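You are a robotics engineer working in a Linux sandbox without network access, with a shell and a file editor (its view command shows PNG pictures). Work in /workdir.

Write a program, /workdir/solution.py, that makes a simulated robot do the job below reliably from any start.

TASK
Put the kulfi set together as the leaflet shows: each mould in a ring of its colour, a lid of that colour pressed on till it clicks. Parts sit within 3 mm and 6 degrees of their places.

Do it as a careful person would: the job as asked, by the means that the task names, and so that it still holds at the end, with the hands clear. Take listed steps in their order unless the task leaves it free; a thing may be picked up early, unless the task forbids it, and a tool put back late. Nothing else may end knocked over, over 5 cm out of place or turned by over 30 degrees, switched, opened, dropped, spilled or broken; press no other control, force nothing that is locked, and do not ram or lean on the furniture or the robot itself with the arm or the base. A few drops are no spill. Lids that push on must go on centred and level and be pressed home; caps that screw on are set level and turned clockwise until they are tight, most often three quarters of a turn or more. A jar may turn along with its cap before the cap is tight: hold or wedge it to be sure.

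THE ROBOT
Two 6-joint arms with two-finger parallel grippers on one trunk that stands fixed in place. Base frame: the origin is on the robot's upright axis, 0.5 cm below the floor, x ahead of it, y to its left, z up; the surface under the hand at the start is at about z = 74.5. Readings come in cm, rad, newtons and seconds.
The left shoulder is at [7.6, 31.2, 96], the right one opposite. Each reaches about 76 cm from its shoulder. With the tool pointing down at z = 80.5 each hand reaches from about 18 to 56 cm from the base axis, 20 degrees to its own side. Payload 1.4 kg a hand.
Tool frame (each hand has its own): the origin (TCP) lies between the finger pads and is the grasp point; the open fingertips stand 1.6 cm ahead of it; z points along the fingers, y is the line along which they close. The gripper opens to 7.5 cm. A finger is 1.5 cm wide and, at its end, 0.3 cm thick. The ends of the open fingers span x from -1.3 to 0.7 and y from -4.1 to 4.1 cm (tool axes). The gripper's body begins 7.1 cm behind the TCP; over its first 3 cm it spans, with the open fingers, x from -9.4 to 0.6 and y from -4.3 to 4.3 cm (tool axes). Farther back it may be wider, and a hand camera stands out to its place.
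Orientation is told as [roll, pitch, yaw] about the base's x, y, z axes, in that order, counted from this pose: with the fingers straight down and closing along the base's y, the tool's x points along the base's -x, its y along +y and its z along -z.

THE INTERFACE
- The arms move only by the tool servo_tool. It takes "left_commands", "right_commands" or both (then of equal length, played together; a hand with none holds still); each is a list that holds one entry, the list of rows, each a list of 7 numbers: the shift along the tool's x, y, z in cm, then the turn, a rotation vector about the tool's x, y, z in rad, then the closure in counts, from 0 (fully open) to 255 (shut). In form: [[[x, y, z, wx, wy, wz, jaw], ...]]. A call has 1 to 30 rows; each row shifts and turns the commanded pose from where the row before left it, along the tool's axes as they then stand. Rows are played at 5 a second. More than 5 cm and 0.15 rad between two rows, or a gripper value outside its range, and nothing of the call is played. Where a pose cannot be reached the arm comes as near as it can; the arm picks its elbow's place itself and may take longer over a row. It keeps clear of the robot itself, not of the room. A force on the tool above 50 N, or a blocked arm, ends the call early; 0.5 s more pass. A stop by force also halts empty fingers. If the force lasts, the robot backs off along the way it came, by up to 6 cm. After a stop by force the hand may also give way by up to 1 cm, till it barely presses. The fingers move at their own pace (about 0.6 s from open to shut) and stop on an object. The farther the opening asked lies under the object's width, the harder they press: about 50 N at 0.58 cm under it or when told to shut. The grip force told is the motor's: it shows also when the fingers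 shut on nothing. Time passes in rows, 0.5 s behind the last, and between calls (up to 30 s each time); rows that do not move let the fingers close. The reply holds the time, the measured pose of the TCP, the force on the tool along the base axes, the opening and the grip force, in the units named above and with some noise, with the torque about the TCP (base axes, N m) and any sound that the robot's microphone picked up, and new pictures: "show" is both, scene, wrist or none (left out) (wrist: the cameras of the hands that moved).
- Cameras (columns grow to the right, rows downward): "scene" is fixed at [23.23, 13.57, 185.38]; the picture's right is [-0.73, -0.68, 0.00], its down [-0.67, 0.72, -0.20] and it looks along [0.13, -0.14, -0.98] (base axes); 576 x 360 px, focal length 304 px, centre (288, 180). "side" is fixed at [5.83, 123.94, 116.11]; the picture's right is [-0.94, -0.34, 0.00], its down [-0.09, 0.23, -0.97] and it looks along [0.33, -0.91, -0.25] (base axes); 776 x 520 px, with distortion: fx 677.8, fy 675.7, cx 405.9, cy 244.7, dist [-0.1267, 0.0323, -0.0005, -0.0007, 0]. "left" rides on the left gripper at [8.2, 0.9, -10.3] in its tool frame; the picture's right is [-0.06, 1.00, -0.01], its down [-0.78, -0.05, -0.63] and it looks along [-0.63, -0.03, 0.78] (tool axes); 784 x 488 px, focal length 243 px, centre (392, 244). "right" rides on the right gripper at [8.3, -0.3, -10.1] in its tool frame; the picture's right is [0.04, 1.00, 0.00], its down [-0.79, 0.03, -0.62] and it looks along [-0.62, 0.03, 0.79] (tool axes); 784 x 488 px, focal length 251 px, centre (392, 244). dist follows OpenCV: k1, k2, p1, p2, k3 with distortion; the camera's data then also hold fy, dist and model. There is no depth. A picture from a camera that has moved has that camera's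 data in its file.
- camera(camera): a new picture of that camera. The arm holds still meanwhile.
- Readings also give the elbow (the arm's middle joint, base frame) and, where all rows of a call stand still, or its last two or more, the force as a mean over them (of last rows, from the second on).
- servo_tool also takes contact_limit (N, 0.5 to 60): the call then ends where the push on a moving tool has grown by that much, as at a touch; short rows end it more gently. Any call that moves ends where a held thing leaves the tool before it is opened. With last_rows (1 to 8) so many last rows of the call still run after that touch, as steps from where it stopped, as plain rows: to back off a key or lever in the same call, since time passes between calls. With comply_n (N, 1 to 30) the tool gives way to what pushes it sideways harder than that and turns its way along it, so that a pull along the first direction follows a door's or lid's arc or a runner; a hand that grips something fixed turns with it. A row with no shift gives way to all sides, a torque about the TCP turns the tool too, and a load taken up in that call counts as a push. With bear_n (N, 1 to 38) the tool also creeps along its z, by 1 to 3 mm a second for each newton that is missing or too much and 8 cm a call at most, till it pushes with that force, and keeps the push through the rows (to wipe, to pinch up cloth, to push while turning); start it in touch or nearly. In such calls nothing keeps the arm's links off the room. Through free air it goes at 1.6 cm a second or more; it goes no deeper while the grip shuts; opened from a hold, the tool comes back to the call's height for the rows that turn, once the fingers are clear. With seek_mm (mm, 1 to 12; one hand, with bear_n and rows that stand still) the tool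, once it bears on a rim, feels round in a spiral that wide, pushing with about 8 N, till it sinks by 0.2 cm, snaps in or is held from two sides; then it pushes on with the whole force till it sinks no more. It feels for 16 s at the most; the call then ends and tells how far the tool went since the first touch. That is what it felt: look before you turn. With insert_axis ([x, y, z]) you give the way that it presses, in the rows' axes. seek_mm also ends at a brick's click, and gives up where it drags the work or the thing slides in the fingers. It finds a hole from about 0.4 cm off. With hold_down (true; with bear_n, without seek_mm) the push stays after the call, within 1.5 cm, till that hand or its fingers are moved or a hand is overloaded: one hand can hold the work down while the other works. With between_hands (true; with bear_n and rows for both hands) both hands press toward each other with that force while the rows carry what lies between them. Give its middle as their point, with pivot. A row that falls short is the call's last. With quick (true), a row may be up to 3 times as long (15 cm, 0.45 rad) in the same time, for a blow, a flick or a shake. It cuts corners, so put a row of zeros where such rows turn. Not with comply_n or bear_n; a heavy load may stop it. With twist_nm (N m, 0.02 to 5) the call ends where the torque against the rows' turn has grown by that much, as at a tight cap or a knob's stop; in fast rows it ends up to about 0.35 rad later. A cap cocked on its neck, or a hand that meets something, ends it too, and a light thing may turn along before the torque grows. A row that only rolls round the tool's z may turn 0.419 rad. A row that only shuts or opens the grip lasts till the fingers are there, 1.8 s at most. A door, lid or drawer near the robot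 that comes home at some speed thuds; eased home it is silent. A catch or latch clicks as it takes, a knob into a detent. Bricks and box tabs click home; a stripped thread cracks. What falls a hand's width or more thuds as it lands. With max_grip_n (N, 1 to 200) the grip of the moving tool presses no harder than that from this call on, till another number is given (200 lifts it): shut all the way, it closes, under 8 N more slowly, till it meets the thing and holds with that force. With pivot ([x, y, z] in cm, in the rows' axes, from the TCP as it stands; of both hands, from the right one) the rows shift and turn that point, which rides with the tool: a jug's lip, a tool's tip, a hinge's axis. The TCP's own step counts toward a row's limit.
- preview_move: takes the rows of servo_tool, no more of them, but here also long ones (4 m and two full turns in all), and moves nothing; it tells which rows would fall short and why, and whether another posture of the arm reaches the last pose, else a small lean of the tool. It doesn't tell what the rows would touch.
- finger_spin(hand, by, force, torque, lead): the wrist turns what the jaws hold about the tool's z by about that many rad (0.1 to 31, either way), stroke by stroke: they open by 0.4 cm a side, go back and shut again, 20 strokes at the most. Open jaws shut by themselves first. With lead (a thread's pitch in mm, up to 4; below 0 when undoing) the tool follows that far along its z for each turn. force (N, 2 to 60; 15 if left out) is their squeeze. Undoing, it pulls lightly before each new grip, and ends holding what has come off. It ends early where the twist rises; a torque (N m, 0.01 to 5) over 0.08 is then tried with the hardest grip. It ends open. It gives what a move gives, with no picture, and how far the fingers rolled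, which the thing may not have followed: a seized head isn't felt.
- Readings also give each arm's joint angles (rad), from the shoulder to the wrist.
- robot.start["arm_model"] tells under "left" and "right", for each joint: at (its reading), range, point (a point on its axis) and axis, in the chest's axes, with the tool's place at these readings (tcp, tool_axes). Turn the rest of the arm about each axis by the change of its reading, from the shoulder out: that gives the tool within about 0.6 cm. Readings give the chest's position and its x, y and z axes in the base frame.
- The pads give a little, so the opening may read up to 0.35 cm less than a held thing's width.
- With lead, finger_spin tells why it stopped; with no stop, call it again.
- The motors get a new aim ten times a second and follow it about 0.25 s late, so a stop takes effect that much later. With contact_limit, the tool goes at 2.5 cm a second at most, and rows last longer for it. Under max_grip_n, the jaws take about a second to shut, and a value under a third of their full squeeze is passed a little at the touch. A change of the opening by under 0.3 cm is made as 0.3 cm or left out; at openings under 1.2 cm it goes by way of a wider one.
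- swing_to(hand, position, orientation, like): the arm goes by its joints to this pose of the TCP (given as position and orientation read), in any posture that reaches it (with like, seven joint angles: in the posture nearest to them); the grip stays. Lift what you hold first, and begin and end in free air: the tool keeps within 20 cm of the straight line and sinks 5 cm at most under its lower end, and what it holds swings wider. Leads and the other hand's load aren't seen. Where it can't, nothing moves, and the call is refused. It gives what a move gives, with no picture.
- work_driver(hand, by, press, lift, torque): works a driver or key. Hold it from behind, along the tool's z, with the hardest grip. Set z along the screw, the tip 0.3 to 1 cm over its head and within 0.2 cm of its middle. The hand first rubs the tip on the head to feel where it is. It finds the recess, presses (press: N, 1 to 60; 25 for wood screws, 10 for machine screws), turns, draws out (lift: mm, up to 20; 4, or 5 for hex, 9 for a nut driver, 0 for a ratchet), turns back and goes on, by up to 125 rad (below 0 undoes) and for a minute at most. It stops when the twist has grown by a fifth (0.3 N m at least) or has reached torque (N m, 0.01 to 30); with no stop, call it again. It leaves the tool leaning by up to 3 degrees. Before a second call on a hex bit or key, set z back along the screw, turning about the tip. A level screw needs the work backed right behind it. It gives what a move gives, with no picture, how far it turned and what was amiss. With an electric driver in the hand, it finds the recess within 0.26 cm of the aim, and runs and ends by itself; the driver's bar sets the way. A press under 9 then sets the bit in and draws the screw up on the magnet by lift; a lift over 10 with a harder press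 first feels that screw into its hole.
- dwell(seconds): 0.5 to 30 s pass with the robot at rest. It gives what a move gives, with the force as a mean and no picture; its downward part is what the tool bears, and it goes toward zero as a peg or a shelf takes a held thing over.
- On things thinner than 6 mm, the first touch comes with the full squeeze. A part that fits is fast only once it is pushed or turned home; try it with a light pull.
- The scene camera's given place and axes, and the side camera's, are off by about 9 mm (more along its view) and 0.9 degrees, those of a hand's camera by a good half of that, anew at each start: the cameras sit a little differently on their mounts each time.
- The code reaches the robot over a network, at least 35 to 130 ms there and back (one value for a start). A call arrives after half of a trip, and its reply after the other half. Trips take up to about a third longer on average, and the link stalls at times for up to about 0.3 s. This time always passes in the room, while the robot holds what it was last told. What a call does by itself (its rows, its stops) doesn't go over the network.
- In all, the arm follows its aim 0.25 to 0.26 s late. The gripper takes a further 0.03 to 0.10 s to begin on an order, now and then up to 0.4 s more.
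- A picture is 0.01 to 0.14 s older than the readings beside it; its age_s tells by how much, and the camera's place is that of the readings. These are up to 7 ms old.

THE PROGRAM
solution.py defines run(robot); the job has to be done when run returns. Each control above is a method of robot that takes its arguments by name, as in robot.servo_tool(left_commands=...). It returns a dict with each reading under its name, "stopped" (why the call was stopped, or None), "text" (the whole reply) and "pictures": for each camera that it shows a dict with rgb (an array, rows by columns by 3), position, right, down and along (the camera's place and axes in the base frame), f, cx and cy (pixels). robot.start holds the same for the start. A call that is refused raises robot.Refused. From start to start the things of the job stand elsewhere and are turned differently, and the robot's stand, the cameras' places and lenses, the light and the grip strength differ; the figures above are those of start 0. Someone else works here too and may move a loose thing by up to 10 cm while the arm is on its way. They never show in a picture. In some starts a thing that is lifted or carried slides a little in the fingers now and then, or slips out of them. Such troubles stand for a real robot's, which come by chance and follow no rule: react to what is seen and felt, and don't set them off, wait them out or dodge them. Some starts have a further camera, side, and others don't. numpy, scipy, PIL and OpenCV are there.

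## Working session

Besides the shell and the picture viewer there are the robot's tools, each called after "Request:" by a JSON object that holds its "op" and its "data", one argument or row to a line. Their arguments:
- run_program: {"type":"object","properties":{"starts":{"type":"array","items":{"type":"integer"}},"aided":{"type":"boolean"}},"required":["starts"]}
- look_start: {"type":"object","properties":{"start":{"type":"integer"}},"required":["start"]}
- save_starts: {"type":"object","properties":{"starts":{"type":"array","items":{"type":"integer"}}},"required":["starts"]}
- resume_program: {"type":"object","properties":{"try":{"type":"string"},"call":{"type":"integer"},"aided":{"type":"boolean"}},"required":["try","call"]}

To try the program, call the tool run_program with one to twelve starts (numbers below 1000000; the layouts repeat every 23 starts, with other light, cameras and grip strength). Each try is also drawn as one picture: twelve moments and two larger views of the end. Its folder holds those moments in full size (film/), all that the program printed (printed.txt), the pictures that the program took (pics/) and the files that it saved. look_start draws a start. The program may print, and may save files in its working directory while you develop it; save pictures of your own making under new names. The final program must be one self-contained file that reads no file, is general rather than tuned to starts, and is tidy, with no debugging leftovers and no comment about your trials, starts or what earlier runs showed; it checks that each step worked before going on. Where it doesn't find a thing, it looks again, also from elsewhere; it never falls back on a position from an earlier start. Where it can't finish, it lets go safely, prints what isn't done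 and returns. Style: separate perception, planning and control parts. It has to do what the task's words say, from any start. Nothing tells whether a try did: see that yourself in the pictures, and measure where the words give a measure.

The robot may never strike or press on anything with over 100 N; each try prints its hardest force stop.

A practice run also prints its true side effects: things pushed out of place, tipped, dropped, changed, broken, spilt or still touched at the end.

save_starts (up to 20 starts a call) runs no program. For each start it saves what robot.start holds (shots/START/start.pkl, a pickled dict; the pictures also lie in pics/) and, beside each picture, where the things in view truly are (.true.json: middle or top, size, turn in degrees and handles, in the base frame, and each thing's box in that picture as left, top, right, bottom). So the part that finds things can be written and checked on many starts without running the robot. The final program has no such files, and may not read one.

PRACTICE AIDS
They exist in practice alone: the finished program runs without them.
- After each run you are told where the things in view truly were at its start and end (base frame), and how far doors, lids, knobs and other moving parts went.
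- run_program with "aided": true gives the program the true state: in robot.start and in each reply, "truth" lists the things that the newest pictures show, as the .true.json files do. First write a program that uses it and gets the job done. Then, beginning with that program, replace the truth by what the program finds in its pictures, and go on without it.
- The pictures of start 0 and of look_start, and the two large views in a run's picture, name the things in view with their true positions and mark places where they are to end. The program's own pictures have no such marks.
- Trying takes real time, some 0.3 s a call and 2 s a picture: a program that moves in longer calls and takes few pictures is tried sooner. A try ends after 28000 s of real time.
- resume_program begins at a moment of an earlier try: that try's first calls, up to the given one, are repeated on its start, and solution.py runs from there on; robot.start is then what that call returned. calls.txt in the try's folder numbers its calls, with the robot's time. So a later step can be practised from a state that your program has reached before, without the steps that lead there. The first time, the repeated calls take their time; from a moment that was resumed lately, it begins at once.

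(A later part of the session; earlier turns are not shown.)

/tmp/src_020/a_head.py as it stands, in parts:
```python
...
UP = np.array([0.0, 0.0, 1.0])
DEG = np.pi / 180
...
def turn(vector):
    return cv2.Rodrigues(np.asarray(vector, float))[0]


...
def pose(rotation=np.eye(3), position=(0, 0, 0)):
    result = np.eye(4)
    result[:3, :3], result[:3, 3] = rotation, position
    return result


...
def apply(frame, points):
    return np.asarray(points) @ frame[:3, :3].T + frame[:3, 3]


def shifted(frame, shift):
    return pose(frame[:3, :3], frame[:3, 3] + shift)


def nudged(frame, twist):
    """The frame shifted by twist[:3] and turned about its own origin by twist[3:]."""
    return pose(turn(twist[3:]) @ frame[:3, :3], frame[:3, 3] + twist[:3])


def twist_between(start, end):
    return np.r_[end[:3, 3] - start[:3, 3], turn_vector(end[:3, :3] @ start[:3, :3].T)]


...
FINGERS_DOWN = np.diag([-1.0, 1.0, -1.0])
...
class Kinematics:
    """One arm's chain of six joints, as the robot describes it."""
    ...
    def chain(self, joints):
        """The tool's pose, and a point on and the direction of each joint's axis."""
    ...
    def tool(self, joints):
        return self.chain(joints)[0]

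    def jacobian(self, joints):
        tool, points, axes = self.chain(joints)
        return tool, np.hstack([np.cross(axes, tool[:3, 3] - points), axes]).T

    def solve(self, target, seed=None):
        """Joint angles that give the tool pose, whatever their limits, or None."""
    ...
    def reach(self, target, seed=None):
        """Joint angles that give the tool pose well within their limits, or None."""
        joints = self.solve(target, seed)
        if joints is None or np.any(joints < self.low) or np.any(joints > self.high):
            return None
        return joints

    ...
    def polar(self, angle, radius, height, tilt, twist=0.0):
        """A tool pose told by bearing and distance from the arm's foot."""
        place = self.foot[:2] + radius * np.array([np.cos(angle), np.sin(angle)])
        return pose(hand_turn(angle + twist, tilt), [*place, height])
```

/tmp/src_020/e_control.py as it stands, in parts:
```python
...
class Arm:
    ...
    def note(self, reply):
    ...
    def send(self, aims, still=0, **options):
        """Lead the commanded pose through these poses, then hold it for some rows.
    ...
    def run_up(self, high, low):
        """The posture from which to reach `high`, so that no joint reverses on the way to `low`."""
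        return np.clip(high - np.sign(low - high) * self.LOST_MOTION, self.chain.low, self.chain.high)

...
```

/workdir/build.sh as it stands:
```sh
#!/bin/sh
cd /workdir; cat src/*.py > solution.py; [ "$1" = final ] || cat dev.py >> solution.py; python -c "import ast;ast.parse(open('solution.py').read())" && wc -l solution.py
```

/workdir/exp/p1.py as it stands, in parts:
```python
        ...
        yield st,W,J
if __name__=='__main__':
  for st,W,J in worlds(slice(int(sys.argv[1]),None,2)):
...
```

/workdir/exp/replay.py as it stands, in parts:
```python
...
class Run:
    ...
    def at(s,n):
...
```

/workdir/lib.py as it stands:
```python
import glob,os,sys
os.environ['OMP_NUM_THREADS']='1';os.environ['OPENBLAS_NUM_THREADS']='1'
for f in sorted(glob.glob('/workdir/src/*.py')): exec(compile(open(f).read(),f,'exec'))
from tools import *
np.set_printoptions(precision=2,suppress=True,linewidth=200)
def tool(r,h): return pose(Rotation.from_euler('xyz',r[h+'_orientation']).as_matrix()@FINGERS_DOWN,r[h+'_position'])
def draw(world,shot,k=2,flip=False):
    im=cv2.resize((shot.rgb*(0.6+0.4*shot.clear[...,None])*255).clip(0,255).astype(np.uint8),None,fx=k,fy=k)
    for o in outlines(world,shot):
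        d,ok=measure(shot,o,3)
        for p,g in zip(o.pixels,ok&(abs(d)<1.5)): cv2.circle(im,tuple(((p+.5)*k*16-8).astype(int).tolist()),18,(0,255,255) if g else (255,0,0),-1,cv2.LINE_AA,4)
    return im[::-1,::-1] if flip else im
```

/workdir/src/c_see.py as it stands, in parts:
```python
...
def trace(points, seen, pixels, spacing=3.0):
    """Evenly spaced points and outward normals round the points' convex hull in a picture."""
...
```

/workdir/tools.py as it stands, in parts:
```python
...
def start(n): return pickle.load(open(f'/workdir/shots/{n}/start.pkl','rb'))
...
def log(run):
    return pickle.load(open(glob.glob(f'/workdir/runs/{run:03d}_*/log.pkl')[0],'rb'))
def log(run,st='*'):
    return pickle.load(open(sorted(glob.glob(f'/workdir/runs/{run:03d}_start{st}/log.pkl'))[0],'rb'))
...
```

```bash
cd /workdir; awk '$1>=555 && $1<=576' runs/015_start13/trace.txt | cut -c1-170;  awk '$1>=428 && $1<=445' runs/020_start39/trace.txt | cut -c1-170 | tail -12
```

```text
 555       mv r 13 [ 65.81 -34.11  83.38] lag [ 0.03 -0.12 -0.1 ] F [2 0 1] w 3.69 dq -0.2 1.3 -2.5 1.7 -0.2 0.2   
 556    track cam [ 0.58  0.25  0.18 -0.21  0.95  0.07] tgt [ 65.87 -34.77  73.99] 53/55 53/55
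 557       mv r 2 [ 67.33 -34.54  83.71] lag [0.31 0.29 0.7 ] F [-2  1  1] w 3.69 dq 0.2 2.4 -6.1 3.1 -0.2 0.5   
 558       mv r 1 [ 66.49 -34.74  80.8 ] lag [-0.3   0.33 -1.41] F [ 6  0 -2] w 3.69 dq 0.2 3.5 -4.4 2.9 -0.2 0.5   
 559       mv r 1 [ 67.54 -34.89  83.2 ] lag [0.39 0.31 0.99] F [-2  0  0] w 3.69 dq 0.3 1.5 -5.0 2.5 -0.1 0.5   
 560       mv r 1 [ 66.6  -34.74  80.15] lag [-0.19  0.5  -1.26] F [ 6  0 -2] w 3.69 dq 0.4 3.7 -5.1 3.2 -0.1 0.5   
 561       mv r 1 [ 67.87 -35.05  83.14] lag [0.78 0.32 1.73] F [-3  0  1] w 3.69 dq 0.4 2.3 -7.9 3.7 -0.0 0.4   
 562       mv r 1 [ 66.44 -34.83  80.32] lag [-0.07  0.48 -1.09] F [ 9 -1 -1] w 3.69 dq 0.5 3.8 -5.8 3.6 -0.0 0.4   
 563       mv r 1 [ 67.65 -35.13  82.79] lag [0.74 0.26 1.38] F [-3  1  0] w 3.69 dq 0.3 2.4 -7.6 3.7 -0.0 0.4   
 564       mv r 1 [ 66.03 -34.72  79.53] lag [-0.46  0.56 -1.88] F [7 0 0] w 3.69 dq 0.4 4.0 -4.7 3.3 -0.0 0.4   
 564     glide [ 1.13 -0.25  0.71 -0.34 -2.25 -0.41] 
 565    track cam [ 0.42  0.22  0.53 -0.08  0.92  0.01] tgt [ 66.14 -35.18  73.99] 59/61 59/61
 566       mv r 1 [ 67.91 -35.33  83.08] lag [0.82 0.32 1.67] F [-2  0  1] w 3.69 dq 0.4 2.2 -7.7 3.4 0.1 0.5   
 567       mv r 1 [ 66.07 -34.96  78.68] lag [-0.42  0.68 -1.93] F [ 8  0 -1] w 3.69 dq 0.6 4.1 -4.9 3.5 0.1 0.5   
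 568       mv r 1 [ 68.12 -35.63  82.7 ] lag [1.03 0.23 2.09] F [-1  0  2] w 3.69 dq 0.3 2.6 -9.1 4.2 0.1 0.5   
 569       mv r 1 [ 65.95 -35.15  78.53] lag [-0.54  0.52 -2.08] F [ 9 -1 -2] w 3.69 dq 0.4 4.1 -4.5 3.3 0.2 0.4   
 570       mv r 1 [ 67.91 -35.59  82.43] lag [0.82 0.19 1.82] F [-4  1  1] w 3.69 dq 0.3 0.8 -5.1 2.3 0.2 0.5   
 571       mv r 1 [ 65.93 -35.11  78.04] lag [-0.56  0.51 -1.77] F [ 8  0 -1] w 3.69 dq 0.4 3.3 -3.6 2.9 0.1 0.4   
 571     glide [ 1.25 -0.23  0.21 -0.07 -2.29 -0.34] 
 572       mv r 6 [ 66.25 -35.19  78.58] lag [-0.24  0.43 -1.23] F [ 3  1 -1] w 1.25 dq 0.4 2.5 -2.6 1.8 0.1 0.4   
 573       mv r 7 [ 66.5  -35.44  85.88] lag [0.01 0.18 0.07] F [-2  0 -1] w 1.25    
 574       mv r 30 [ 40.46 -20.72  94.96] lag [ -3.63 -15.03   2.94] F [ 0 -1  0] w 1.25 dq -17.3 -20.5 18.4 3.3 0.8 1.9   
 575       mv r 11 [44.53 -5.9  92.92] lag [ 0.44 -0.21  0.9 ] F [0 0 1] w 1.25 dq -0.4 -0.0 -2.0 1.7 0.5 0.1   
 576    track cam [-0.05 -0.09  0.18  0.6   0.36 -0.19] tgt [44.11 -6.   74.62] 23/24 245/250 lean [-0.04 -0.01 -0.06 -0.09  0.74] load [ 0.2  -0.01  3.65] 24.1 31/37 til
 436       mv l 1 [55.28 50.32 79.81] lag [0.14 0.1  0.9 ] F [0 0 1] w 3.71 dq 0.0 -0.9 -0.2 0.5 0.2 -0.5   
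 437       mv l 1 [55.3  50.32 79.44] lag [0.12 0.13 0.78] F [-2 -1  1] w 3.71 dq -0.0 -0.9 -0.1 0.4 0.2 -0.5   
 437     glide [ 0.04 -0.05  0.04 -0.34  0.55 -0.06] 
 438    track cam [-0.08 -0.08 -0.24  0.26  0.05 -0.08] tgt [54.85 49.62 73.9 ] 60/60 60/60
 439       mv l 1 [55.34 50.35 78.75] lag [0.17 0.18 0.79] F [-2  0  1] w 3.71 dq -0.0 -0.8 -0.1 0.3 0.2 -0.5   
 440       mv l 1 [55.43 50.31 78.34] lag [0.29 0.17 0.87] F [3 0 0] w 3.71 dq 0.1 -0.8 -0.4 0.4 0.2 -0.6   
 441       mv l 1 [55.36 50.37 78.03] lag [0.31 0.24 0.93] F [-1  0  1] w 3.71 dq -0.0 -0.8 -0.6 0.7 0.2 -0.5   
 442       mv l 1 [55.09 50.26 77.54] lag [0.08 0.18 0.71] F [-1 -1  1] w 3.71 dq -0.1 -0.8 -0.1 0.5 0.1 -0.6   
 443       mv l 1 [55.08 50.22 77.38] lag [-0.06  0.11  0.8 ] F [-1 -2  2] w 3.71 dq -0.1 -1.3 0.4 0.5 0.2 -0.6   
 444       mv l 1 [54.93 50.17 76.86] lag [-0.34  0.01  0.53] F [-3 -1  0] w 3.71 dq -0.1 -1.2 0.9 0.5 0.1 -0.6   
 444     glide [ 0.39  0.14  0.24  0.06 -0.39 -0.05] 
 445       mv l 6 [55.34 50.32 76.91] lag [0.07 0.16 0.58] F [1 0 3] w 1.28 dq -0.1 -0.9 0.4 -0.0 0.1 -0.4   
```

```bash
cd /workdir/exp; cat > o1.py <<'E'
import glob,re,sys,numpy as np
o=[];N=0
for f in sum([glob.glob('/workdir/runs/%s*/trace.txt'%a) for a in sys.argv[1:]],[]):
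    P=[]
    for l in open(f):
        m=re.search(r'mv (.) 1 \[([^\]]*)\]',l)
        if m: P.append(np.array(m[2].split(),float));h=m[1];dq=l.split('dq')[-1].split()[1:4]
        elif 'glide' in l:
            N+=1
            if len(P)>2:
                d=np.diff(P,axis=0);v=np.array(re.findall(r'\[(.*)\]',l)[0].split(),float)
                o.append((d[:,2].max(),'%s:%s n%d %s %s miss %.2f dq %s'%(f.split('/')[-2],l.split()[0],len(P),h,P[-1].round(),np.hypot(*v[:2]),' '.join(dq))))
            P=[]
        else: P=[]
print(N)
for a,b in sorted(o)[::-1][:14]: print('%.2f'%a,b)
E
python o1.py 015 019 020; grep PLAN ../runs/015_start13/trace.txt | tail -2; sed -n 555,560p ../runs/015_start13/calls.txt
```

```text
1146
4.02 015_start13:571 n6 r [ 66. -35.  78.] miss 1.27 dq 3.3 -3.6 2.9
3.65 020_start39:263 n11 r [48. 14. 87.] miss 0.90 dq 1.8 -0.1 0.9
2.99 015_start13:564 n7 r [ 66. -35.  80.] miss 1.16 dq 4.0 -4.7 3.3
2.74 020_start41:506 n6 l [ 51. -15.  78.] miss 1.03 dq 2.8 -2.1 1.7
2.03 020_start49:216 n13 r [51. 12. 84.] miss 0.26 dq 0.6 0.8 -0.2
1.30 020_start41:35 n5 l [57. -7. 86.] miss 0.22 dq 0.2 -0.9 1.1
1.20 019_start57:51 n14 l [70. 35. 81.] miss 0.20 dq -0.2 -0.5 0.7
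1.16 020_start49:202 n4 r [51. 12. 89.] miss 0.72 dq 2.0 -0.4 1.1
1.15 020_start39:211 n8 l [55. 12. 87.] miss 0.19 dq 0.7 0.2 0.3
1.11 020_start39:161 n9 r [48. 21. 88.] miss 0.16 dq 0.7 0.0 0.4
0.97 020_start43:402 n11 r [ 69. -21.  79.] miss 0.22 dq -0.0 -1.1 1.4
0.94 019_start46:250 n7 l [55. -1. 87.] miss 0.25 dq 0.9 -0.0 0.8
0.89 020_start42:107 n5 r [42. 13. 88.] miss 0.08 dq -0.1 1.4 -0.6
0.70 020_start41:372 n6 r [ 62. -21.  79.] miss 0.26 dq 0.9 -0.4 0.6
 501 PLAN 1.3s green lid [ 48.19 -28.79] right t20 h2 c0.1 -> right t20 h29 c0.0  c0.1
 553 PLAN 0.7s green lid [ 65.06 -34.19] right t26 h-4 c0.7 -> right t26 h32 c0.1  c0.8
555 665.9 s servo_tool
556 665.9 s camera
557 667.1 s servo_tool
558 667.8 s servo_tool
559 668.6 s servo_tool
560 669.4 s servo_tool
```

```bash
cd /workdir; awk '$1>=250 && $1<=280' runs/020_start39/trace.txt | cut -c1-130;  awk '$1>=500 && $1<=506' runs/020_start41/trace.txt | cut -c1-130;  awk '$1>=203 && $1<=216' runs/020_start49/trace.txt | cut -c1-130; sed -n 253,259p runs/020_start39/calls.txt | tr '\n' ' '
```

```text
 250       mv r 23 [47.62 13.75 91.88] lag [ 0.1  -0.18 -0.61] F [-1 -2  0] w 4.08 dq -0.1 1.5 -1.8 1.2 0.1 0.1   
 251    track cam [ 0.87  0.47  0.41 -0.22  0.72 -0.67] tgt [47.5  12.09 73.9 ] 59/59 321/324 load [ 3.4  -0.01  5.84] 31.8 71/74 
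 252       mv r 2 [48.67 14.04 92.95] lag [ 0.36 -0.21  0.22] F [1 0 1] w 4.08 dq -0.3 0.0 -0.4 0.0 0.2 -0.3   
 253       mv r 1 [47.71 14.21 90.35] lag [-0.4  -0.05 -1.58] F [6 6 1] w 4.08 dq 0.3 1.6 -0.3 0.8 0.2 -0.1   
 254       mv r 1 [48.88 14.36 92.72] lag [0.22 0.02 0.79] F [-2 -3  0] w 4.08 dq -0.0 -1.2 0.7 -0.7 0.3 -0.2   
 255       mv r 1 [47.6  14.07 89.05] lag [-0.68 -0.05 -2.08] F [6 7 0] w 4.08 dq 0.4 1.8 0.1 0.8 0.3 0.2   
 256       mv r 1 [48.91 14.39 91.8 ] lag [0.03 0.06 0.67] F [-5 -5 -1] w 4.08 dq 0.2 -1.7 2.2 -1.4 0.4 0.1   
 257       mv r 1 [47.91 13.95 88.17] lag [-0.61 -0.17 -2.16] F [5 7 0] w 4.08 dq 0.4 2.0 -0.2 0.9 0.3 0.3   
 258       mv r 1 [49.38 14.65 91.82] lag [0.37 0.25 1.49] F [-3 -3 -1] w 4.08 dq -0.0 -1.1 -0.5 -0.6 0.4 0.1   
 259       mv r 1 [47.85 13.86 88.15] lag [-0.56 -0.1  -2.18] F [5 7 0] w 4.08 dq 0.4 2.0 -0.1 0.7 0.5 0.3   
 260       mv r 1 [49.   14.43 91.09] lag [0.06 0.14 0.76] F [-2 -2  0] w 4.08 dq 0.2 -1.3 1.2 -0.9 0.4 0.2   
 261       mv r 1 [48.1  13.91 88.54] lag [-0.42 -0.14 -1.79] F [6 8 0] w 4.08 dq 0.3 1.5 0.3 0.4 0.5 0.2   
 262       mv r 1 [48.73 14.5  90.69] lag [-0.13  0.18  0.61] F [-3 -2  0] w 4.08 dq 0.3 -1.2 1.4 -0.8 0.5 0.2   
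 263       mv r 1 [48.04 13.86 87.36] lag [-0.58 -0.2  -2.  ] F [5 6 0] w 4.08 dq 0.3 1.8 -0.1 0.9 0.5 0.3   
 263     glide [ 0.69  0.58  0.79  1.35 -1.   -0.2 ] 
 264    track cam [ 0.67  0.13  0.6   0.04  0.92 -0.62] tgt [47.44 12.12 73.9 ] 47/47 299/301 load [3.3  0.04 5.94] 30.8 46/47 til
 265       mv r 1 [48.37 14.27 88.34] lag [-0.34 -0.11 -1.02] F [-2 -3 -1] w 4.08 dq 0.3 0.1 1.7 -0.7 0.4 0.2   
 266       mv r 1 [48.28 14.23 88.25] lag [-0.21 -0.14 -1.11] F [3 3 0] w 4.08 dq 0.1 0.9 0.2 0.1 0.3 0.1   
 267       mv r 1 [47.98 14.17 87.17] lag [-0.36 -0.21 -1.39] F [4 4 0] w 4.08 dq 0.2 1.2 0.1 0.5 0.2 0.0   
 268       mv r 1 [48.17 14.28 86.91] lag [-0.24 -0.2  -0.85] F [5 5 0] w 4.08 dq 0.1 0.6 0.2 0.4 0.2 -0.0   
 269       mv r 1 [48.02 14.26 85.77] lag [-0.32 -0.22 -1.19] F [6 6 0] w 4.08 dq 0.2 0.9 0.1 0.5 0.2 -0.0   
 270       mv r 1 [48.18 14.43 85.57] lag [-0.2  -0.09 -0.6 ] F [3 3 0] w 4.08 dq 0.2 0.7 -0.6 0.8 0.2 -0.0   
 271       mv r 1 [48.16 14.28 84.65] lag [-0.13 -0.16 -0.8 ] F [ 6  6 -1] w 4.08 dq 0.0 1.2 -0.9 0.9 0.1 0.1   
 272       mv r 1 [47.99 14.32 84.02] lag [-0.3  -0.12 -0.98] F [3 5 0] w 4.08 dq 0.2 1.0 -0.3 0.7 0.1 0.1   
 273       mv r 1 [48.1  14.22 83.77] lag [-0.19 -0.22 -0.97] F [-1 -1  0] w 4.08 dq -0.1 1.0 -0.4 0.7 -0.0 0.1   
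 274       mv r 1 [47.99 14.29 83.77] lag [-0.3  -0.15 -0.72] F [1 0 0] w 4.08 dq 0.2 0.9 -0.6 1.1 -0.0 0.1   
 275       mv r 1 [48.01 14.37 83.77] lag [-0.28 -0.07 -0.47] F [2 3 0] w 4.08 dq 0.2 0.8 -1.1 1.4 -0.0 0.1   
 276       mv r 1 [47.99 14.38 83.49] lag [-0.3  -0.06 -0.5 ] F [ 1  2 -1] w 4.08 dq 0.2 0.7 -0.8 1.2 -0.2 0.1   
 277       mv r 1 [47.99 14.39 83.32] lag [-0.3  -0.05 -0.42] F [1 3 0] w 4.08 dq 0.2 0.7 -0.9 1.3 -0.2 0.1   
 278       mv r 1 [47.94 14.39 83.15] lag [-0.35 -0.05 -0.34] F [1 3 0] w 4.08 dq 0.2 0.6 -0.8 1.4 -0.2 0.1   
 278     glide [ 0.18 -0.1   0.01 -0.68  0.13 -0.29] 
 279       mv r 3 [47.98 14.42 83.15] lag [-0.31 -0.02 -0.34] F [1 0 1] w 5.58 dq 0.2 0.6 -0.7 1.2 -0.2 0.1   
 280       mv r 9 [48.44 14.54 92.46] lag [0.15 0.1  0.97] F [-1 -1  1] w 5.58 dq -0.1 -1.8 2.0 -1.6 -0.2 -0.1   
 500    track cam [ 0.23 -0.04 -0.19 -0.51  0.58  0.39] tgt [ 52.96 -14.    74.95] 73/73 73/73
 501       mv l 1 [ 52.19 -15.7   82.27] lag [ 0.15 -0.47  1.12] F [-3  1  1] w 3.75 dq 0.4 -0.5 -0.9 -0.1 0.7 0.4   
 502       mv l 1 [ 51.47 -14.97  79.12] lag [-0.42  0.04 -1.23] F [ 3 -2  0] w 3.75 dq 0.4 2.0 -1.8 1.3 0.7 0.5   
 503       mv l 1 [ 52.49 -15.93  81.86] lag [ 0.28 -0.69  1.51] F [-2  3  0] w 3.75 dq 0.4 -0.2 -2.0 0.2 0.7 0.5   
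 504       mv l 1 [ 51.34 -14.85  77.99] lag [-0.53  0.02 -1.56] F [ 6 -6 -1] w 3.75 dq 0.5 2.7 -2.6 1.9 0.7 0.5   
 505       mv l 1 [ 52.46 -15.88  80.6 ] lag [ 0.2  -0.71  1.05] F [-3  4  0] w 3.75 dq 0.5 0.6 -3.1 0.8 0.8 0.6   
 506       mv l 1 [ 51.23 -14.67  77.57] lag [-0.71  0.17 -1.98] F [ 4 -5 -2] w 3.75 dq 0.5 2.8 -2.1 1.7 0.8 0.6   
 506     glide [ 0.78 -0.68  0.42 -2.19 -1.54 -0.15] 
 203    track cam [ 0.64 -0.09  0.52  0.32  0.94 -0.71] tgt [51.45 10.72 74.78] 66/66 334/335 load [4.34 0.01 5.97] 37.3 44/48 til
 204       mv r 1 [51.65 12.28 91.78] lag [ 0.03 -0.13  0.41] F [-7 -6 -1] w 4.48 dq 0.0 -0.7 0.3 -0.0 0.2 0.0   
 205       mv r 1 [51.   11.92 89.  ] lag [-0.41 -0.22 -1.57] F [ 2  0 -1] w 4.48 dq 0.2 1.6 -0.6 1.3 0.3 0.1   
 206       mv r 1 [51.57 12.35 91.03] lag [-0.19  0.07  0.46] F [1 0 0] w 4.48 dq 0.3 -0.6 0.1 0.3 0.4 0.2   
 207       mv r 1 [51.28 11.84 88.58] lag [-0.32 -0.15 -1.19] F [-2 -2 -2] w 4.48 dq 0.2 1.4 -0.8 1.1 0.5 0.3   
 208       mv r 1 [51.51 11.95 89.13] lag [-0.24 -0.19 -0.64] F [-5 -4 -1] w 4.48 dq 0.1 0.3 0.4 0.3 0.2 0.2   
 209       mv r 1 [51.57 12.02 88.22] lag [-0.16 -0.15 -0.75] F [5 5 1] w 4.48 dq 0.0 0.5 0.5 -0.0 0.2 0.1   
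 210       mv r 1 [51.42 11.96 87.22] lag [-0.25 -0.19 -0.95] F [-3 -3 -1] w 4.48 dq 0.1 0.7 0.2 0.4 0.2 0.1   
 211       mv r 1 [51.58 12.12 87.12] lag [-0.14 -0.07 -0.25] F [6 4 1] w 4.48 dq 0.1 0.4 -0.4 0.7 0.4 0.1   
 212       mv r 1 [51.4  11.99 85.92] lag [-0.23 -0.1  -0.65] F [ 4  2 -2] w 4.48 dq 0.1 0.9 -0.6 1.0 0.3 0.1   
 213       mv r 1 [51.39 11.92 85.12] lag [-0.24 -0.17 -0.95] F [ 0 -1 -1] w 4.48 dq 0.1 0.8 0.1 0.3 0.3 0.2   
 214       mv r 1 [51.43 11.89 85.16] lag [-0.2  -0.2  -0.65] F [2 1 0] w 4.48 dq 0.0 0.6 -0.2 0.7 0.2 0.1   
 215       mv r 1 [51.46 11.89 85.08] lag [-0.17 -0.2  -0.46] F [2 2 0] w 4.48 dq 0.0 0.6 -0.6 1.1 0.3 0.2   
 216       mv r 1 [51.25 11.97 84.21] lag [-0.38 -0.12 -1.08] F [0 0 0] w 4.48 dq 0.2 0.6 0.8 -0.2 0.4 0.2   
 216     glide [ 0.25  0.07  0.05  0.69 -0.18 -0.14] 
253 342.3 s servo_tool 254 343.1 s servo_tool 255 343.8 s servo_tool 256 344.6 s servo_tool 257 345.3 s servo_tool 258 346.1 s servo_tool 259 346.9 s servo_tool 
```

```bash
cd /workdir; cat > solution.py <<'E'
import pickle
def run(robot):
    out=[]
    def rec(n):
        s=[]
        for _ in range(n):
            r=robot.preview_move(right_commands=[[[0,0,0,0,0,0,255]]])
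            if 'right_position' not in r: r=robot.camera(camera='scene')
            s.append([r['t'],*r['right_position']])
        out.append(s)
    rec(45)
    robot.dwell(seconds=4)
    for rows in ([[-.4,0,-.7,0,0,0,255]],[[.4,0,.7,0,0,0,255]],[[-.4/3,0,-.7/3,0,0,0,255]]*3):
        r=robot.servo_tool(right_commands=[rows]);rec(14);robot.dwell(seconds=3)
    pickle.dump(out,open('log.pkl','wb'))
E
```

```text
(no output)
```

Request:
{"op": "resume_program", "data": {
  "try": "020_start39",
  "call": 261,
  "aided": true
}}

```text
start 39: the program crashed; ended at 348 s after 2 calls; force stops 0; side effects: ks mould0 is still touched; picture: runs/025_start39/film.png
truly, at the start (base frame, cm): kulfi stand middle [51.6, 12.4, 75.9], turned -94.0 degrees; kulfi mould middle [55.0, -23.4, 77.9], turned 90.0 degrees; kulfi mould middle [66.8, -7.3, 77.9], turned 65.0 degrees; kulfi mould middle [42.9, -20.5, 77.9], turned 79.0 degrees; kulfi mould middle [38.5, 26.3, 77.9], turned 134.0 degrees; kulfi mould middle [59.3, 34.8, 77.9], turned 51.0 degrees; kulfi mould middle [48.5, 27.1, 77.9], turned 111.0 degrees; mould lid middle [52.8, 33.8, 75.0], turned 99.0 degrees; mould lid middle [55.7, 50.0, 75.0], turned 70.0 degrees; mould lid middle [66.4, -26.5, 75.0], turned 123.0 degrees; mould lid middle [37.0, -0.9, 75.0], turned 107.0 degrees; mould lid middle [43.4, 46.8, 75.0], turned 93.0 degrees; mould lid middle [47.4, -29.8, 75.0], turned 127.0 degrees; mill case middle [21.3, 61.0, 80.8], turned 37.0 degrees; canister middle [38.9, -47.8, 82.0], turned 66.0 degrees
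truly, at the end (base frame, cm): kulfi stand middle [51.7, 12.5, 75.9], turned -94.0 degrees; kulfi mould middle [55.5, 18.8, 78.5], turned 154.0 degrees; kulfi mould middle [48.9, 19.3, 78.5], turned 94.0 degrees; kulfi mould middle [48.4, 12.3, 84.0], turned 110.0 degrees; kulfi mould middle [55.0, 12.3, 78.5], turned 81.0 degrees; kulfi mould middle [59.3, 34.8, 77.9], turned 51.0 degrees; kulfi mould middle [48.5, 27.1, 77.9], turned 111.0 degrees; mould lid middle [52.8, 33.8, 75.0], turned 99.0 degrees; mould lid middle [55.7, 50.0, 75.0], turned 70.0 degrees; mould lid middle [66.4, -26.5, 75.0], turned 123.0 degrees; mould lid middle [37.0, -0.9, 75.0], turned 107.0 degrees; mould lid middle [43.4, 46.8, 75.0], turned 93.0 degrees; mould lid middle [47.4, -29.8, 75.0], turned 127.0 degrees; leaflet middle [80.3, 22.9, 87.7], turned -78.0 degrees; mill case middle [21.3, 61.0, 80.8], turned 37.0 degrees
Traceback (most recent call last):
  File "solution.py", line 11, in run
    rec(45)
    ~~~^^^^
  File "solution.py", line 9, in rec
    s.append([r['t'],*r['right_position']])
              ~^^^^^
KeyError: 't'
```

```bash
cd /workdir; ./build.sh; python - <<'E'
from lib import *
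for s in pickle.load(open(sorted(glob.glob('runs/021*/log.pkl'))[-1],'rb')):
    s=np.array(s);print('t',s[:,0]-s[0,0]);print('z',s[:,3]-s[-1,3])
E
```

```text
1932 solution.pyTraceback (most recent call last):
  File "<stdin>", line 2, in <module>
IndexError: list index out of range
```

```bash
cd /workdir; cat > solution.py <<'E'
import pickle
def run(robot):
    out=[]
    def rec(n):
        t=robot.dwell(seconds=.5)['t'];s=[robot.camera(camera='right')['pictures']['right']['position'] for _ in range(n)]
        out.append((robot.dwell(seconds=4)['t']-4-t,s))
    rec(40)
    for rows in ([[-.4,0,-.7,0,0,0,255]],[[.4,0,.7,0,0,0,255]],[[-.4/3,0,-.7/3,0,0,0,255]]*3):
        r=robot.servo_tool(right_commands=[rows]);rec(14)
    pickle.dump(out,open('log.pkl','wb'))
E
```

```text
(no output)
```

Request:
{"op": "resume_program", "data": {
  "try": "020_start39",
  "call": 261,
  "aided": true
}}

```text
start 39: the program ran to its end; ended at 378 s after 93 calls; force stops 0; side effects: ks mould0 is still touched; picture: runs/026_start39/film.png
truly, at the start (base frame, cm): kulfi stand middle [51.6, 12.4, 75.9], turned -94.0 degrees; kulfi mould middle [55.0, -23.4, 77.9], turned 90.0 degrees; kulfi mould middle [66.8, -7.3, 77.9], turned 65.0 degrees; kulfi mould middle [42.9, -20.5, 77.9], turned 79.0 degrees; kulfi mould middle [38.5, 26.3, 77.9], turned 134.0 degrees; kulfi mould middle [59.3, 34.8, 77.9], turned 51.0 degrees; kulfi mould middle [48.5, 27.1, 77.9], turned 111.0 degrees; mould lid middle [52.8, 33.8, 75.0], turned 99.0 degrees; mould lid middle [55.7, 50.0, 75.0], turned 70.0 degrees; mould lid middle [66.4, -26.5, 75.0], turned 123.0 degrees; mould lid middle [37.0, -0.9, 75.0], turned 107.0 degrees; mould lid middle [43.4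, 46.8, 75.0], turned 93.0 degrees; mould lid middle [47.4, -29.8, 75.0], turned 127.0 degrees; mill case middle [21.3, 61.0, 80.8], turned 37.0 degrees; canister middle [38.9, -47.8, 82.0], turned 66.0 degrees
truly, at the end (base frame, cm): kulfi stand middle [51.7, 12.5, 75.9], turned -94.0 degrees; kulfi mould middle [55.5, 18.8, 78.5], turned 154.0 degrees; kulfi mould middle [48.9, 19.3, 78.5], turned 94.0 degrees; kulfi mould middle [48.5, 12.4, 85.2], turned 110.0 degrees; kulfi mould middle [55.0, 12.3, 78.5], turned 81.0 degrees; kulfi mould middle [59.3, 34.8, 77.9], turned 51.0 degrees; kulfi mould middle [48.5, 27.1, 77.9], turned 111.0 degrees; mould lid middle [52.8, 33.8, 75.0], turned 99.0 degrees; mould lid middle [55.7, 50.0, 75.0], turned 70.0 degrees; mould lid middle [66.4, -26.5, 75.0], turned 123.0 degrees; mould lid middle [37.0, -0.9, 75.0], turned 107.0 degrees; mould lid middle [43.4, 46.8, 75.0], turned 93.0 degrees; mould lid middle [47.4, -29.8, 75.0], turned 127.0 degrees; mill case middle [21.3, 61.0, 80.8], turned 37.0 degrees; leaflet middle [80.3, 22.9, 87.7], turned -78.0 degrees
```

```bash
cd /workdir; ./build.sh; python - <<'E'
from lib import *
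for t,s in pickle.load(open(sorted(glob.glob('runs/026*/log.pkl'))[-1],'rb')):
    s=np.array(s);print('dt',t/(len(s)+1));print('z',s[:,2]-s[-1,2])
E
```

```text
1932 solution.py
dt 0.06829268292682955
z [0. 0. 0. 0. 0. 0. 0. 0. 0. 0. 0. 0. 0. 0. 0. 0. 0. 0. 0. 0. 0. 0. 0. 0. 0. 0. 0. 0. 0. 0. 0. 0. 0. 0. 0. 0. 0. 0. 0. 0.]
dt 0.08666666666666742
z [0. 0. 0. 0. 0. 0. 0. 0. 0. 0. 0. 0. 0. 0.]
dt 0.08666666666666363
z [0. 0. 0. 0. 0. 0. 0. 0. 0. 0. 0. 0. 0. 0.]
dt 0.09333333333333181
z [0. 0. 0. 0. 0. 0. 0. 0. 0. 0. 0. 0. 0. 0.]
```

```bash
cd /workdir; cat > solution.py <<'E'
def run(robot):
    f=open('o.txt','w')
    for n in (1,2,3,4):
        r0=robot.dwell(seconds=4);s=[]
        for k in range(8):
            g=(-1)**k/n;s.append(robot.servo_tool(right_commands=[[[-.4*g,0,-.7*g,0,0,0,255]]*n]))
        s+=[robot.dwell(seconds=.5) for _ in range(7)]
        print(n,' '.join('%.2f:%.2f'%(r['t']-r0['t'],r['right_position'][2]-r0['right_position'][2]) for r in s),file=f)
    for rows in ([[-1,0,-1.75,0,0,0,255]],[[.5,0,.9,0,0,0,255]]):
        r0=robot.dwell(seconds=4);s=[robot.servo_tool(right_commands=[rows])]+[robot.dwell(seconds=.5) for _ in range(9)]
        print('step',' '.join('%.2f:%.2f'%(r['t']-r0['t'],r['right_position'][2]-r0['right_position'][2]) for r in s),file=f)
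    f.close()
E
```

```text
(no output)
```

Request:
{"op": "resume_program", "data": {
  "try": "020_start39",
  "call": 261,
  "aided": true
}}

```text
start 39: the program ran to its end; ended at 459 s after 86 calls; force stops 0; side effects: ks mould0 is still touched; picture: runs/027_start39/film.png
truly, at the start (base frame, cm): kulfi stand middle [51.6, 12.4, 75.9], turned -94.0 degrees; kulfi mould middle [55.0, -23.4, 77.9], turned 90.0 degrees; kulfi mould middle [66.8, -7.3, 77.9], turned 65.0 degrees; kulfi mould middle [42.9, -20.5, 77.9], turned 79.0 degrees; kulfi mould middle [38.5, 26.3, 77.9], turned 134.0 degrees; kulfi mould middle [59.3, 34.8, 77.9], turned 51.0 degrees; kulfi mould middle [48.5, 27.1, 77.9], turned 111.0 degrees; mould lid middle [52.8, 33.8, 75.0], turned 99.0 degrees; mould lid middle [55.7, 50.0, 75.0], turned 70.0 degrees; mould lid middle [66.4, -26.5, 75.0], turned 123.0 degrees; mould lid middle [37.0, -0.9, 75.0], turned 107.0 degrees; mould lid middle [43.4, 46.8, 75.0], turned 93.0 degrees; mould lid middle [47.4, -29.8, 75.0], turned 127.0 degrees; mill case middle [21.3, 61.0, 80.8], turned 37.0 degrees; canister middle [38.9, -47.8, 82.0], turned 66.0 degrees
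truly, at the end (base frame, cm): kulfi stand middle [51.7, 12.5, 75.9], turned -94.0 degrees; kulfi mould middle [55.5, 18.8, 78.5], turned 154.0 degrees; kulfi mould middle [48.9, 19.3, 78.5], turned 94.0 degrees; kulfi mould middle [48.5, 12.4, 86.5], turned 110.0 degrees; kulfi mould middle [55.0, 12.3, 78.5], turned 81.0 degrees; kulfi mould middle [59.3, 34.8, 77.9], turned 51.0 degrees; kulfi mould middle [48.5, 27.1, 77.9], turned 111.0 degrees; mould lid middle [52.8, 33.8, 75.0], turned 99.0 degrees; mould lid middle [55.7, 50.0, 75.0], turned 70.0 degrees; mould lid middle [66.4, -26.5, 75.0], turned 123.0 degrees; mould lid middle [37.0, -0.9, 75.0], turned 107.0 degrees; mould lid middle [43.4, 46.8, 75.0], turned 93.0 degrees; mould lid middle [47.4, -29.8, 75.0], turned 127.0 degrees; mill case middle [21.3, 61.0, 80.8], turned 37.0 degrees; leaflet middle [80.3, 22.9, 87.7], turned -78.0 degrees
```

```bash
cd /workdir; ./build.sh; cat runs/027*/o.txt
```

```text
1932 solution.py
1 0.70:0.94 1.60:0.71 2.30:0.93 3.10:0.72 3.90:1.86 4.60:1.36 5.30:1.72 6.10:1.77 7.10:1.74 8.20:1.74 9.20:1.74 10.30:1.74 11.30:1.74 12.30:1.74 13.40:1.74
2 1.00:0.59 1.90:-0.17 2.90:1.24 3.80:0.37 4.80:1.41 5.80:-0.25 6.80:0.78 7.70:0.04 8.80:0.05 10.10:0.05 11.10:0.05 12.10:0.05 13.20:0.05 14.20:0.05 15.30:0.05
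3 1.20:-0.25 2.40:-0.26 3.50:0.10 4.70:-0.45 5.80:0.08 7.00:-0.23 8.20:1.41 9.30:0.69 10.30:0.68 11.40:0.68 12.40:0.68 13.50:0.68 14.50:0.68 15.50:0.68 16.60:0.68
4 1.40:0.43 2.70:-0.46 4.10:0.56 5.40:-0.72 6.80:-0.34 8.10:-0.96 9.50:-0.53 10.80:-0.83 11.90:-0.83 12.90:-0.83 13.90:-0.83 15.00:-0.83 16.00:-0.83 17.10:-0.83 18.10:-0.83
step 0.70:1.51 1.70:1.50 2.80:1.50 3.80:1.50 4.90:1.50 5.90:1.50 6.90:1.50 8.00:1.50 9.00:1.50 10.10:1.50
step 0.80:-0.67 1.80:-0.68 2.80:-0.68 3.90:-0.68 4.90:-0.68 6.00:-0.68 7.00:-0.68 8.10:-0.68 9.10:-0.68 10.10:-0.68
```

```bash
cd /workdir/exp; cat > g1.py <<'E'
from replay import *
S=start(0)
class Fake:
    Refused=KeyError
    def __init__(s,rng): s.start=S;s.ch=Kinematics(S,'right');s.f=np.array([.3,rng.uniform(.5,1.8),rng.uniform(.3,1.3),rng.uniform(.4,2.5),.5,.5])*DEG;s.log=[]
    def put(s,q): s.q=q.copy();s.c=q.copy();s.aim=s.ch.tool(q);return s.reply()
    def reply(s):
        T=s.ch.tool(s.q);s.log.append(T)
        return {'right_orientation':Rotation.from_matrix(T[:3,:3]@FINGERS_DOWN).as_euler('xyz'),'right_position':T[:3,3],'right_joint angles':np.insert(s.q,2,0),'right_gripper_width':3,'right_wrist_force':[0,0,0],'stopped':None}
    def servo_tool(s,right_commands):
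        for r in right_commands[0]:
            s.aim=s.aim@pose(turn(r[3:6]),r[:3]);s.c=s.ch.solve(s.aim,s.c);s.q=np.clip(s.q,s.c-s.f,s.c+s.f)
        return s.reply()
def trial(seed,cls,far):
    rng=np.random.default_rng(seed);F=Fake(rng);a=cls(F,'right')
    while True:
        goal=a.chain.polar(rng.uniform(0,.8),rng.uniform(38,66),rng.uniform(77,86),rng.uniform(14,45)*DEG,rng.normal()*.3);low=a.reach(goal);high=a.reach(shifted(goal,UP*6))
        if low is not None and high is not None and (.62<high[2]<1.0 if far else high[2]>1): break
    point=np.array([1.,0,3.5]);a.note(F.put(a.run_up(high,low)+rng.normal(size=6)*.05));a.aim=a.read
    a.send([a.chain.tool(j) for j in np.linspace(a.run_up(high,low),high,4)])
    a.tool.rest=nudged(pose(),rng.normal(size=6)*([.35]*3+[.6*DEG]*3));n0=len(F.log)
    a.correct(shifted(goal,UP*5));a.glide(shifted(goal,UP*2.4),point,.4)
    P=lambda L:np.array([apply(T@a.tool.rest,point)-apply(goal,point) for T in L]);A=P(F.log[n0-1:]);n1=len(F.log)
    a.tool.rest=nudged(a.tool.rest,rng.normal(size=6)*([.1]*3+[.2*DEG]*3));a.glide(goal,point,.11,.8);B=P(F.log[n1-1:])
    k=np.argmax(B[:,2]<.8);g=B[k] if k==0 else B[k-1]+(B[k]-B[k-1])*(B[k-1,2]-.8)/(B[k-1,2]-B[k,2])
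    return [np.hypot(*g[:2]),np.hypot(*B[-1,:2]),2.4-A[:,2].min(),np.r_[np.diff(A[1:,2]),np.diff(B[:,2])].max(),np.linalg.norm(twist_between(a.tool.frame,goal)[3:5])/DEG,len(F.log)-n0]
def score(cls,name):
    for far in(1,0):
        R=np.array([trial(s,cls,far) for s in range(150)]);print('%-12s far%d'%(name,far),' '.join('%s %s'%(n,np.percentile(R[:,i],[50,90,98])) for i,n in enumerate(['gate','end','under','rise','tilt'])),'n %.1f'%R[:,5].mean(),flush=True)
def variant(cap=9,halve=1,zfb=0,waits=6,gain=.6,ccap=99):
    class V(Arm):
        def correct(self,goal):
            error=twist_between(self.tool.frame,goal);J=self.chain.jacobian(self.joints)[1]
            error[:2]*=min(1,ccap*DEG/abs(np.linalg.solve(J,np.r_[error[:2],0,0,0,0])).max())
            self.send([nudged(self.aim, error * share) for share in (0.5, 1)])
        def glide(self, goal, point, tolerance, gate=0.0):
            sinks=[];g=gain;last=np.zeros(2);due=-9
            while True:
                height = (apply(self.tool.frame, point) - apply(goal, point))[2]
                in_gate = point + goal[2, :3] * max(0.0, gate - height)
                error = (apply(goal, in_gate) - apply(self.tool.frame, in_gate))[:2]
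                leeway = height - gate - (0.25 if gate else -0.2)
                wait = np.linalg.norm(error) > max(tolerance, 0.25 * leeway) and leeway > 0 and sinks.count(0) < waits
                if len(sinks) > 45 or height < 0.12 and not wait: return height
                sinks.append(0 if wait else np.clip(0.3 * height, 0.25, 0.8))
                if error@last<-tolerance**2: g*=halve
                last=error;side=(0 if gate and height < gate / 2 else g)*np.clip(error,-1,1)
                side*=min(1,cap*DEG/(1e-9+abs(np.linalg.solve(self.chain.jacobian(self.joints)[1],np.r_[side,0,0,0,0])).max()))
                up=zfb*max(0,due-height-.15)*wait;due=height-sinks[-1]
                self.send([shifted(self.aim, np.r_[side, up-sinks[-1]])])
    return V
if __name__=='__main__':
    for a in sys.argv[1:]: score(Arm if a=='now' else eval('variant(%s)'%a),a)
E
(python g1.py now 1.5 "9,.5" "1.5,.6" >/tmp/a0 & python g1.py "1.,1,0,10" "1.5,.6,1,10" "1.5,.6,1,10,.6,3" > /tmp/a1; wait); cat /tmp/a0 /tmp/a1
```

```text
now          far1 gate [0.04 0.11 0.25] end [0.04 0.19 0.31] under [0.02 0.13 0.39] rise [-0.17  0.07  0.24] tilt [0.55 1.64 2.33] n 15.9
now          far0 gate [0.03 0.08 0.11] end [0.03 0.09 0.12] under [-0.02  0.12  0.13] rise [-0.25  0.    0.09] tilt [0.52 1.8  2.47] n 14.8
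1.5          far1 gate [0.04 0.11 0.25] end [0.04 0.19 0.31] under [0.02 0.13 0.14] rise [-0.17  0.07  0.33] tilt [0.55 1.78 2.33] n 15.9
1.5          far0 gate [0.03 0.08 0.11] end [0.03 0.09 0.12] under [-0.02  0.12  0.13] rise [-0.25  0.    0.09] tilt [0.52 1.8  2.47] n 14.8
9,.5         far1 gate [0.04 0.1  0.25] end [0.04 0.19 0.29] under [0.02 0.13 0.39] rise [-0.17  0.07  0.24] tilt [0.55 1.64 2.33] n 15.9
9,.5         far0 gate [0.03 0.08 0.11] end [0.03 0.09 0.12] under [-0.02  0.12  0.13] rise [-0.25  0.    0.09] tilt [0.52 1.8  2.47] n 14.8
1.5,.6       far1 gate [0.04 0.11 0.25] end [0.04 0.19 0.31] under [0.02 0.13 0.14] rise [-0.17  0.07  0.33] tilt [0.55 1.78 2.33] n 15.9
1.5,.6       far0 gate [0.03 0.08 0.11] end [0.03 0.09 0.12] under [-0.02  0.12  0.13] rise [-0.25  0.    0.09] tilt [0.52 1.8  2.47] n 14.8
1.,1,0,10    far1 gate [0.04 0.1  0.2 ] end [0.04 0.18 0.33] under [0.02 0.13 0.17] rise [-0.17  0.04  0.13] tilt [0.55 1.64 2.33] n 16.0
1.,1,0,10    far0 gate [0.03 0.08 0.11] end [0.03 0.09 0.12] under [-0.03  0.11  0.13] rise [-0.25  0.    0.12] tilt [0.52 1.8  2.47] n 14.8
1.5,.6,1,10  far1 gate [0.04 0.11 0.23] end [0.04 0.19 0.35] under [0.02 0.13 0.2 ] rise [-0.17  0.06  0.35] tilt [0.56 1.87 2.33] n 16.0
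1.5,.6,1,10  far0 gate [0.03 0.08 0.11] end [0.03 0.09 0.12] under [-0.02  0.12  0.13] rise [-0.25  0.    0.1 ] tilt [0.52 1.8  2.47] n 14.8
1.5,.6,1,10,.6,3 far1 gate [0.04 0.1  0.18] end [0.04 0.2  0.39] under [0.02 0.13 0.23] rise [-0.16  0.08  0.75] tilt [0.58 1.64 2.33] n 16.3
1.5,.6,1,10,.6,3 far0 gate [0.03 0.08 0.11] end [0.03 0.08 0.11] under [-0.02  0.12  0.13] rise [-0.25  0.    0.1 ] tilt [0.52 1.8  2.47] n 14.8
```

```bash
cd /workdir/exp; cat > g2.py <<'E'
from replay import *
import re
for run,a,b,snap,h in (('020_start39',252,271,264,'right'),('015_start13',557,563,565,'right'),('020_start49',204,216,203,'right')):
    R=Run(run);W,sh,_,_=R.at(snap);ch=Kinematics(R.start,h);L={int(l.split()[0]):l for l in open(R.d+'/trace.txt') if ' mv ' in l}
    g=lambda n:[np.array(x.split(),float) for x in re.findall(r'\[([^\]]*)\]',L[n])[:2]]+[np.array(L[n].split('dq')[1].split()[:6],float)*DEG]
    rot=ch.tool(ch.solve(sh[0].carrier.parent.rest)-g(snap-1)[2])[:3,:3];C=[];Q=[]
    for n in range(a,b+1):
        if n in L: p,lag,dq=g(n);c=ch.solve(pose(rot,p-lag));C.append(c/DEG);Q.append((c+dq)/DEG)
    print(run)
    for j in(1,2,3): print(' c',j,np.array(C)[:,j].round(1),'\n q',j,np.array(Q)[:,j].round(1))
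E
python g2.py
```

```text
020_start39
 c 1 [64.5 61.5 65.5 60.6 64.8 60.9 64.6 59.9 63.6 60.6 63.1 60.5 62.1 61.2 60.5 60.9 60.7 61.  60.7] 
 q 1 [64.5 63.1 64.3 62.4 63.1 62.9 63.5 61.9 62.3 62.1 61.9 62.3 62.2 62.1 61.7 61.5 61.6 61.7 61.9]
 c 2 [23.1 30.9 23.  34.4 26.1 35.6 28.5 37.7 30.4 36.2 32.  38.6 35.5 37.2 40.5 41.5 43.8 45.  47.2] 
 q 2 [22.7 30.6 23.7 34.5 28.3 35.4 28.  37.6 31.6 36.5 33.4 38.5 37.2 37.4 40.6 41.7 43.9 44.4 46.3]
 c 3 [54.8 50.  53.9 47.4 51.4 45.8 49.3 44.8 48.3 45.5 47.3 43.2 44.7 43.9 41.4 40.  37.9 36.4 34.5] 
 q 3 [54.8 50.8 53.2 48.2 50.  46.7 48.7 45.5 47.4 45.9 46.5 44.1 44.  44.  41.9 40.4 38.4 37.2 35.4]
015_start13
 c 1 [75.1 72.2 76.2 72.2 74.8 70.4 73.2] 
 q 1 [77.5 75.7 77.7 75.9 77.1 74.2 75.6]
 c 2 [21.7 29.3 21.3 31.2 25.9 34.8 29.2] 
 q 2 [15.6 24.9 16.3 26.1 18.  29.  21.6]
 c 3 [52.1 47.3 51.4 45.5 48.1 43.7 46.5] 
 q 3 [55.2 50.2 53.9 48.7 51.8 47.3 50.2]
020_start49
 c 1 [60.2 58.1 59.8 58.1 59.  58.9 58.7 59.  58.7 58.9 59.  59.1 59.2] 
 q 1 [59.5 59.7 59.2 59.5 59.3 59.4 59.4 59.4 59.6 59.7 59.6 59.7 59.8]
 c 2 [36.1 41.9 38.7 43.8 42.  44.  46.2 47.4 49.8 50.6 51.  51.4 51.8] 
 q 2 [36.4 41.3 38.8 43.  42.4 44.5 46.4 47.  49.2 50.7 50.8 50.8 52.6]
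 c 3 [42.9 39.2 40.7 37.4 38.2 36.3 34.3 32.8 30.7 29.7 29.2 28.7 28.2] 
 q 3 [42.9 40.5 41.  38.5 38.5 36.3 34.7 33.5 31.7 30.  29.9 29.8 28. ]
```

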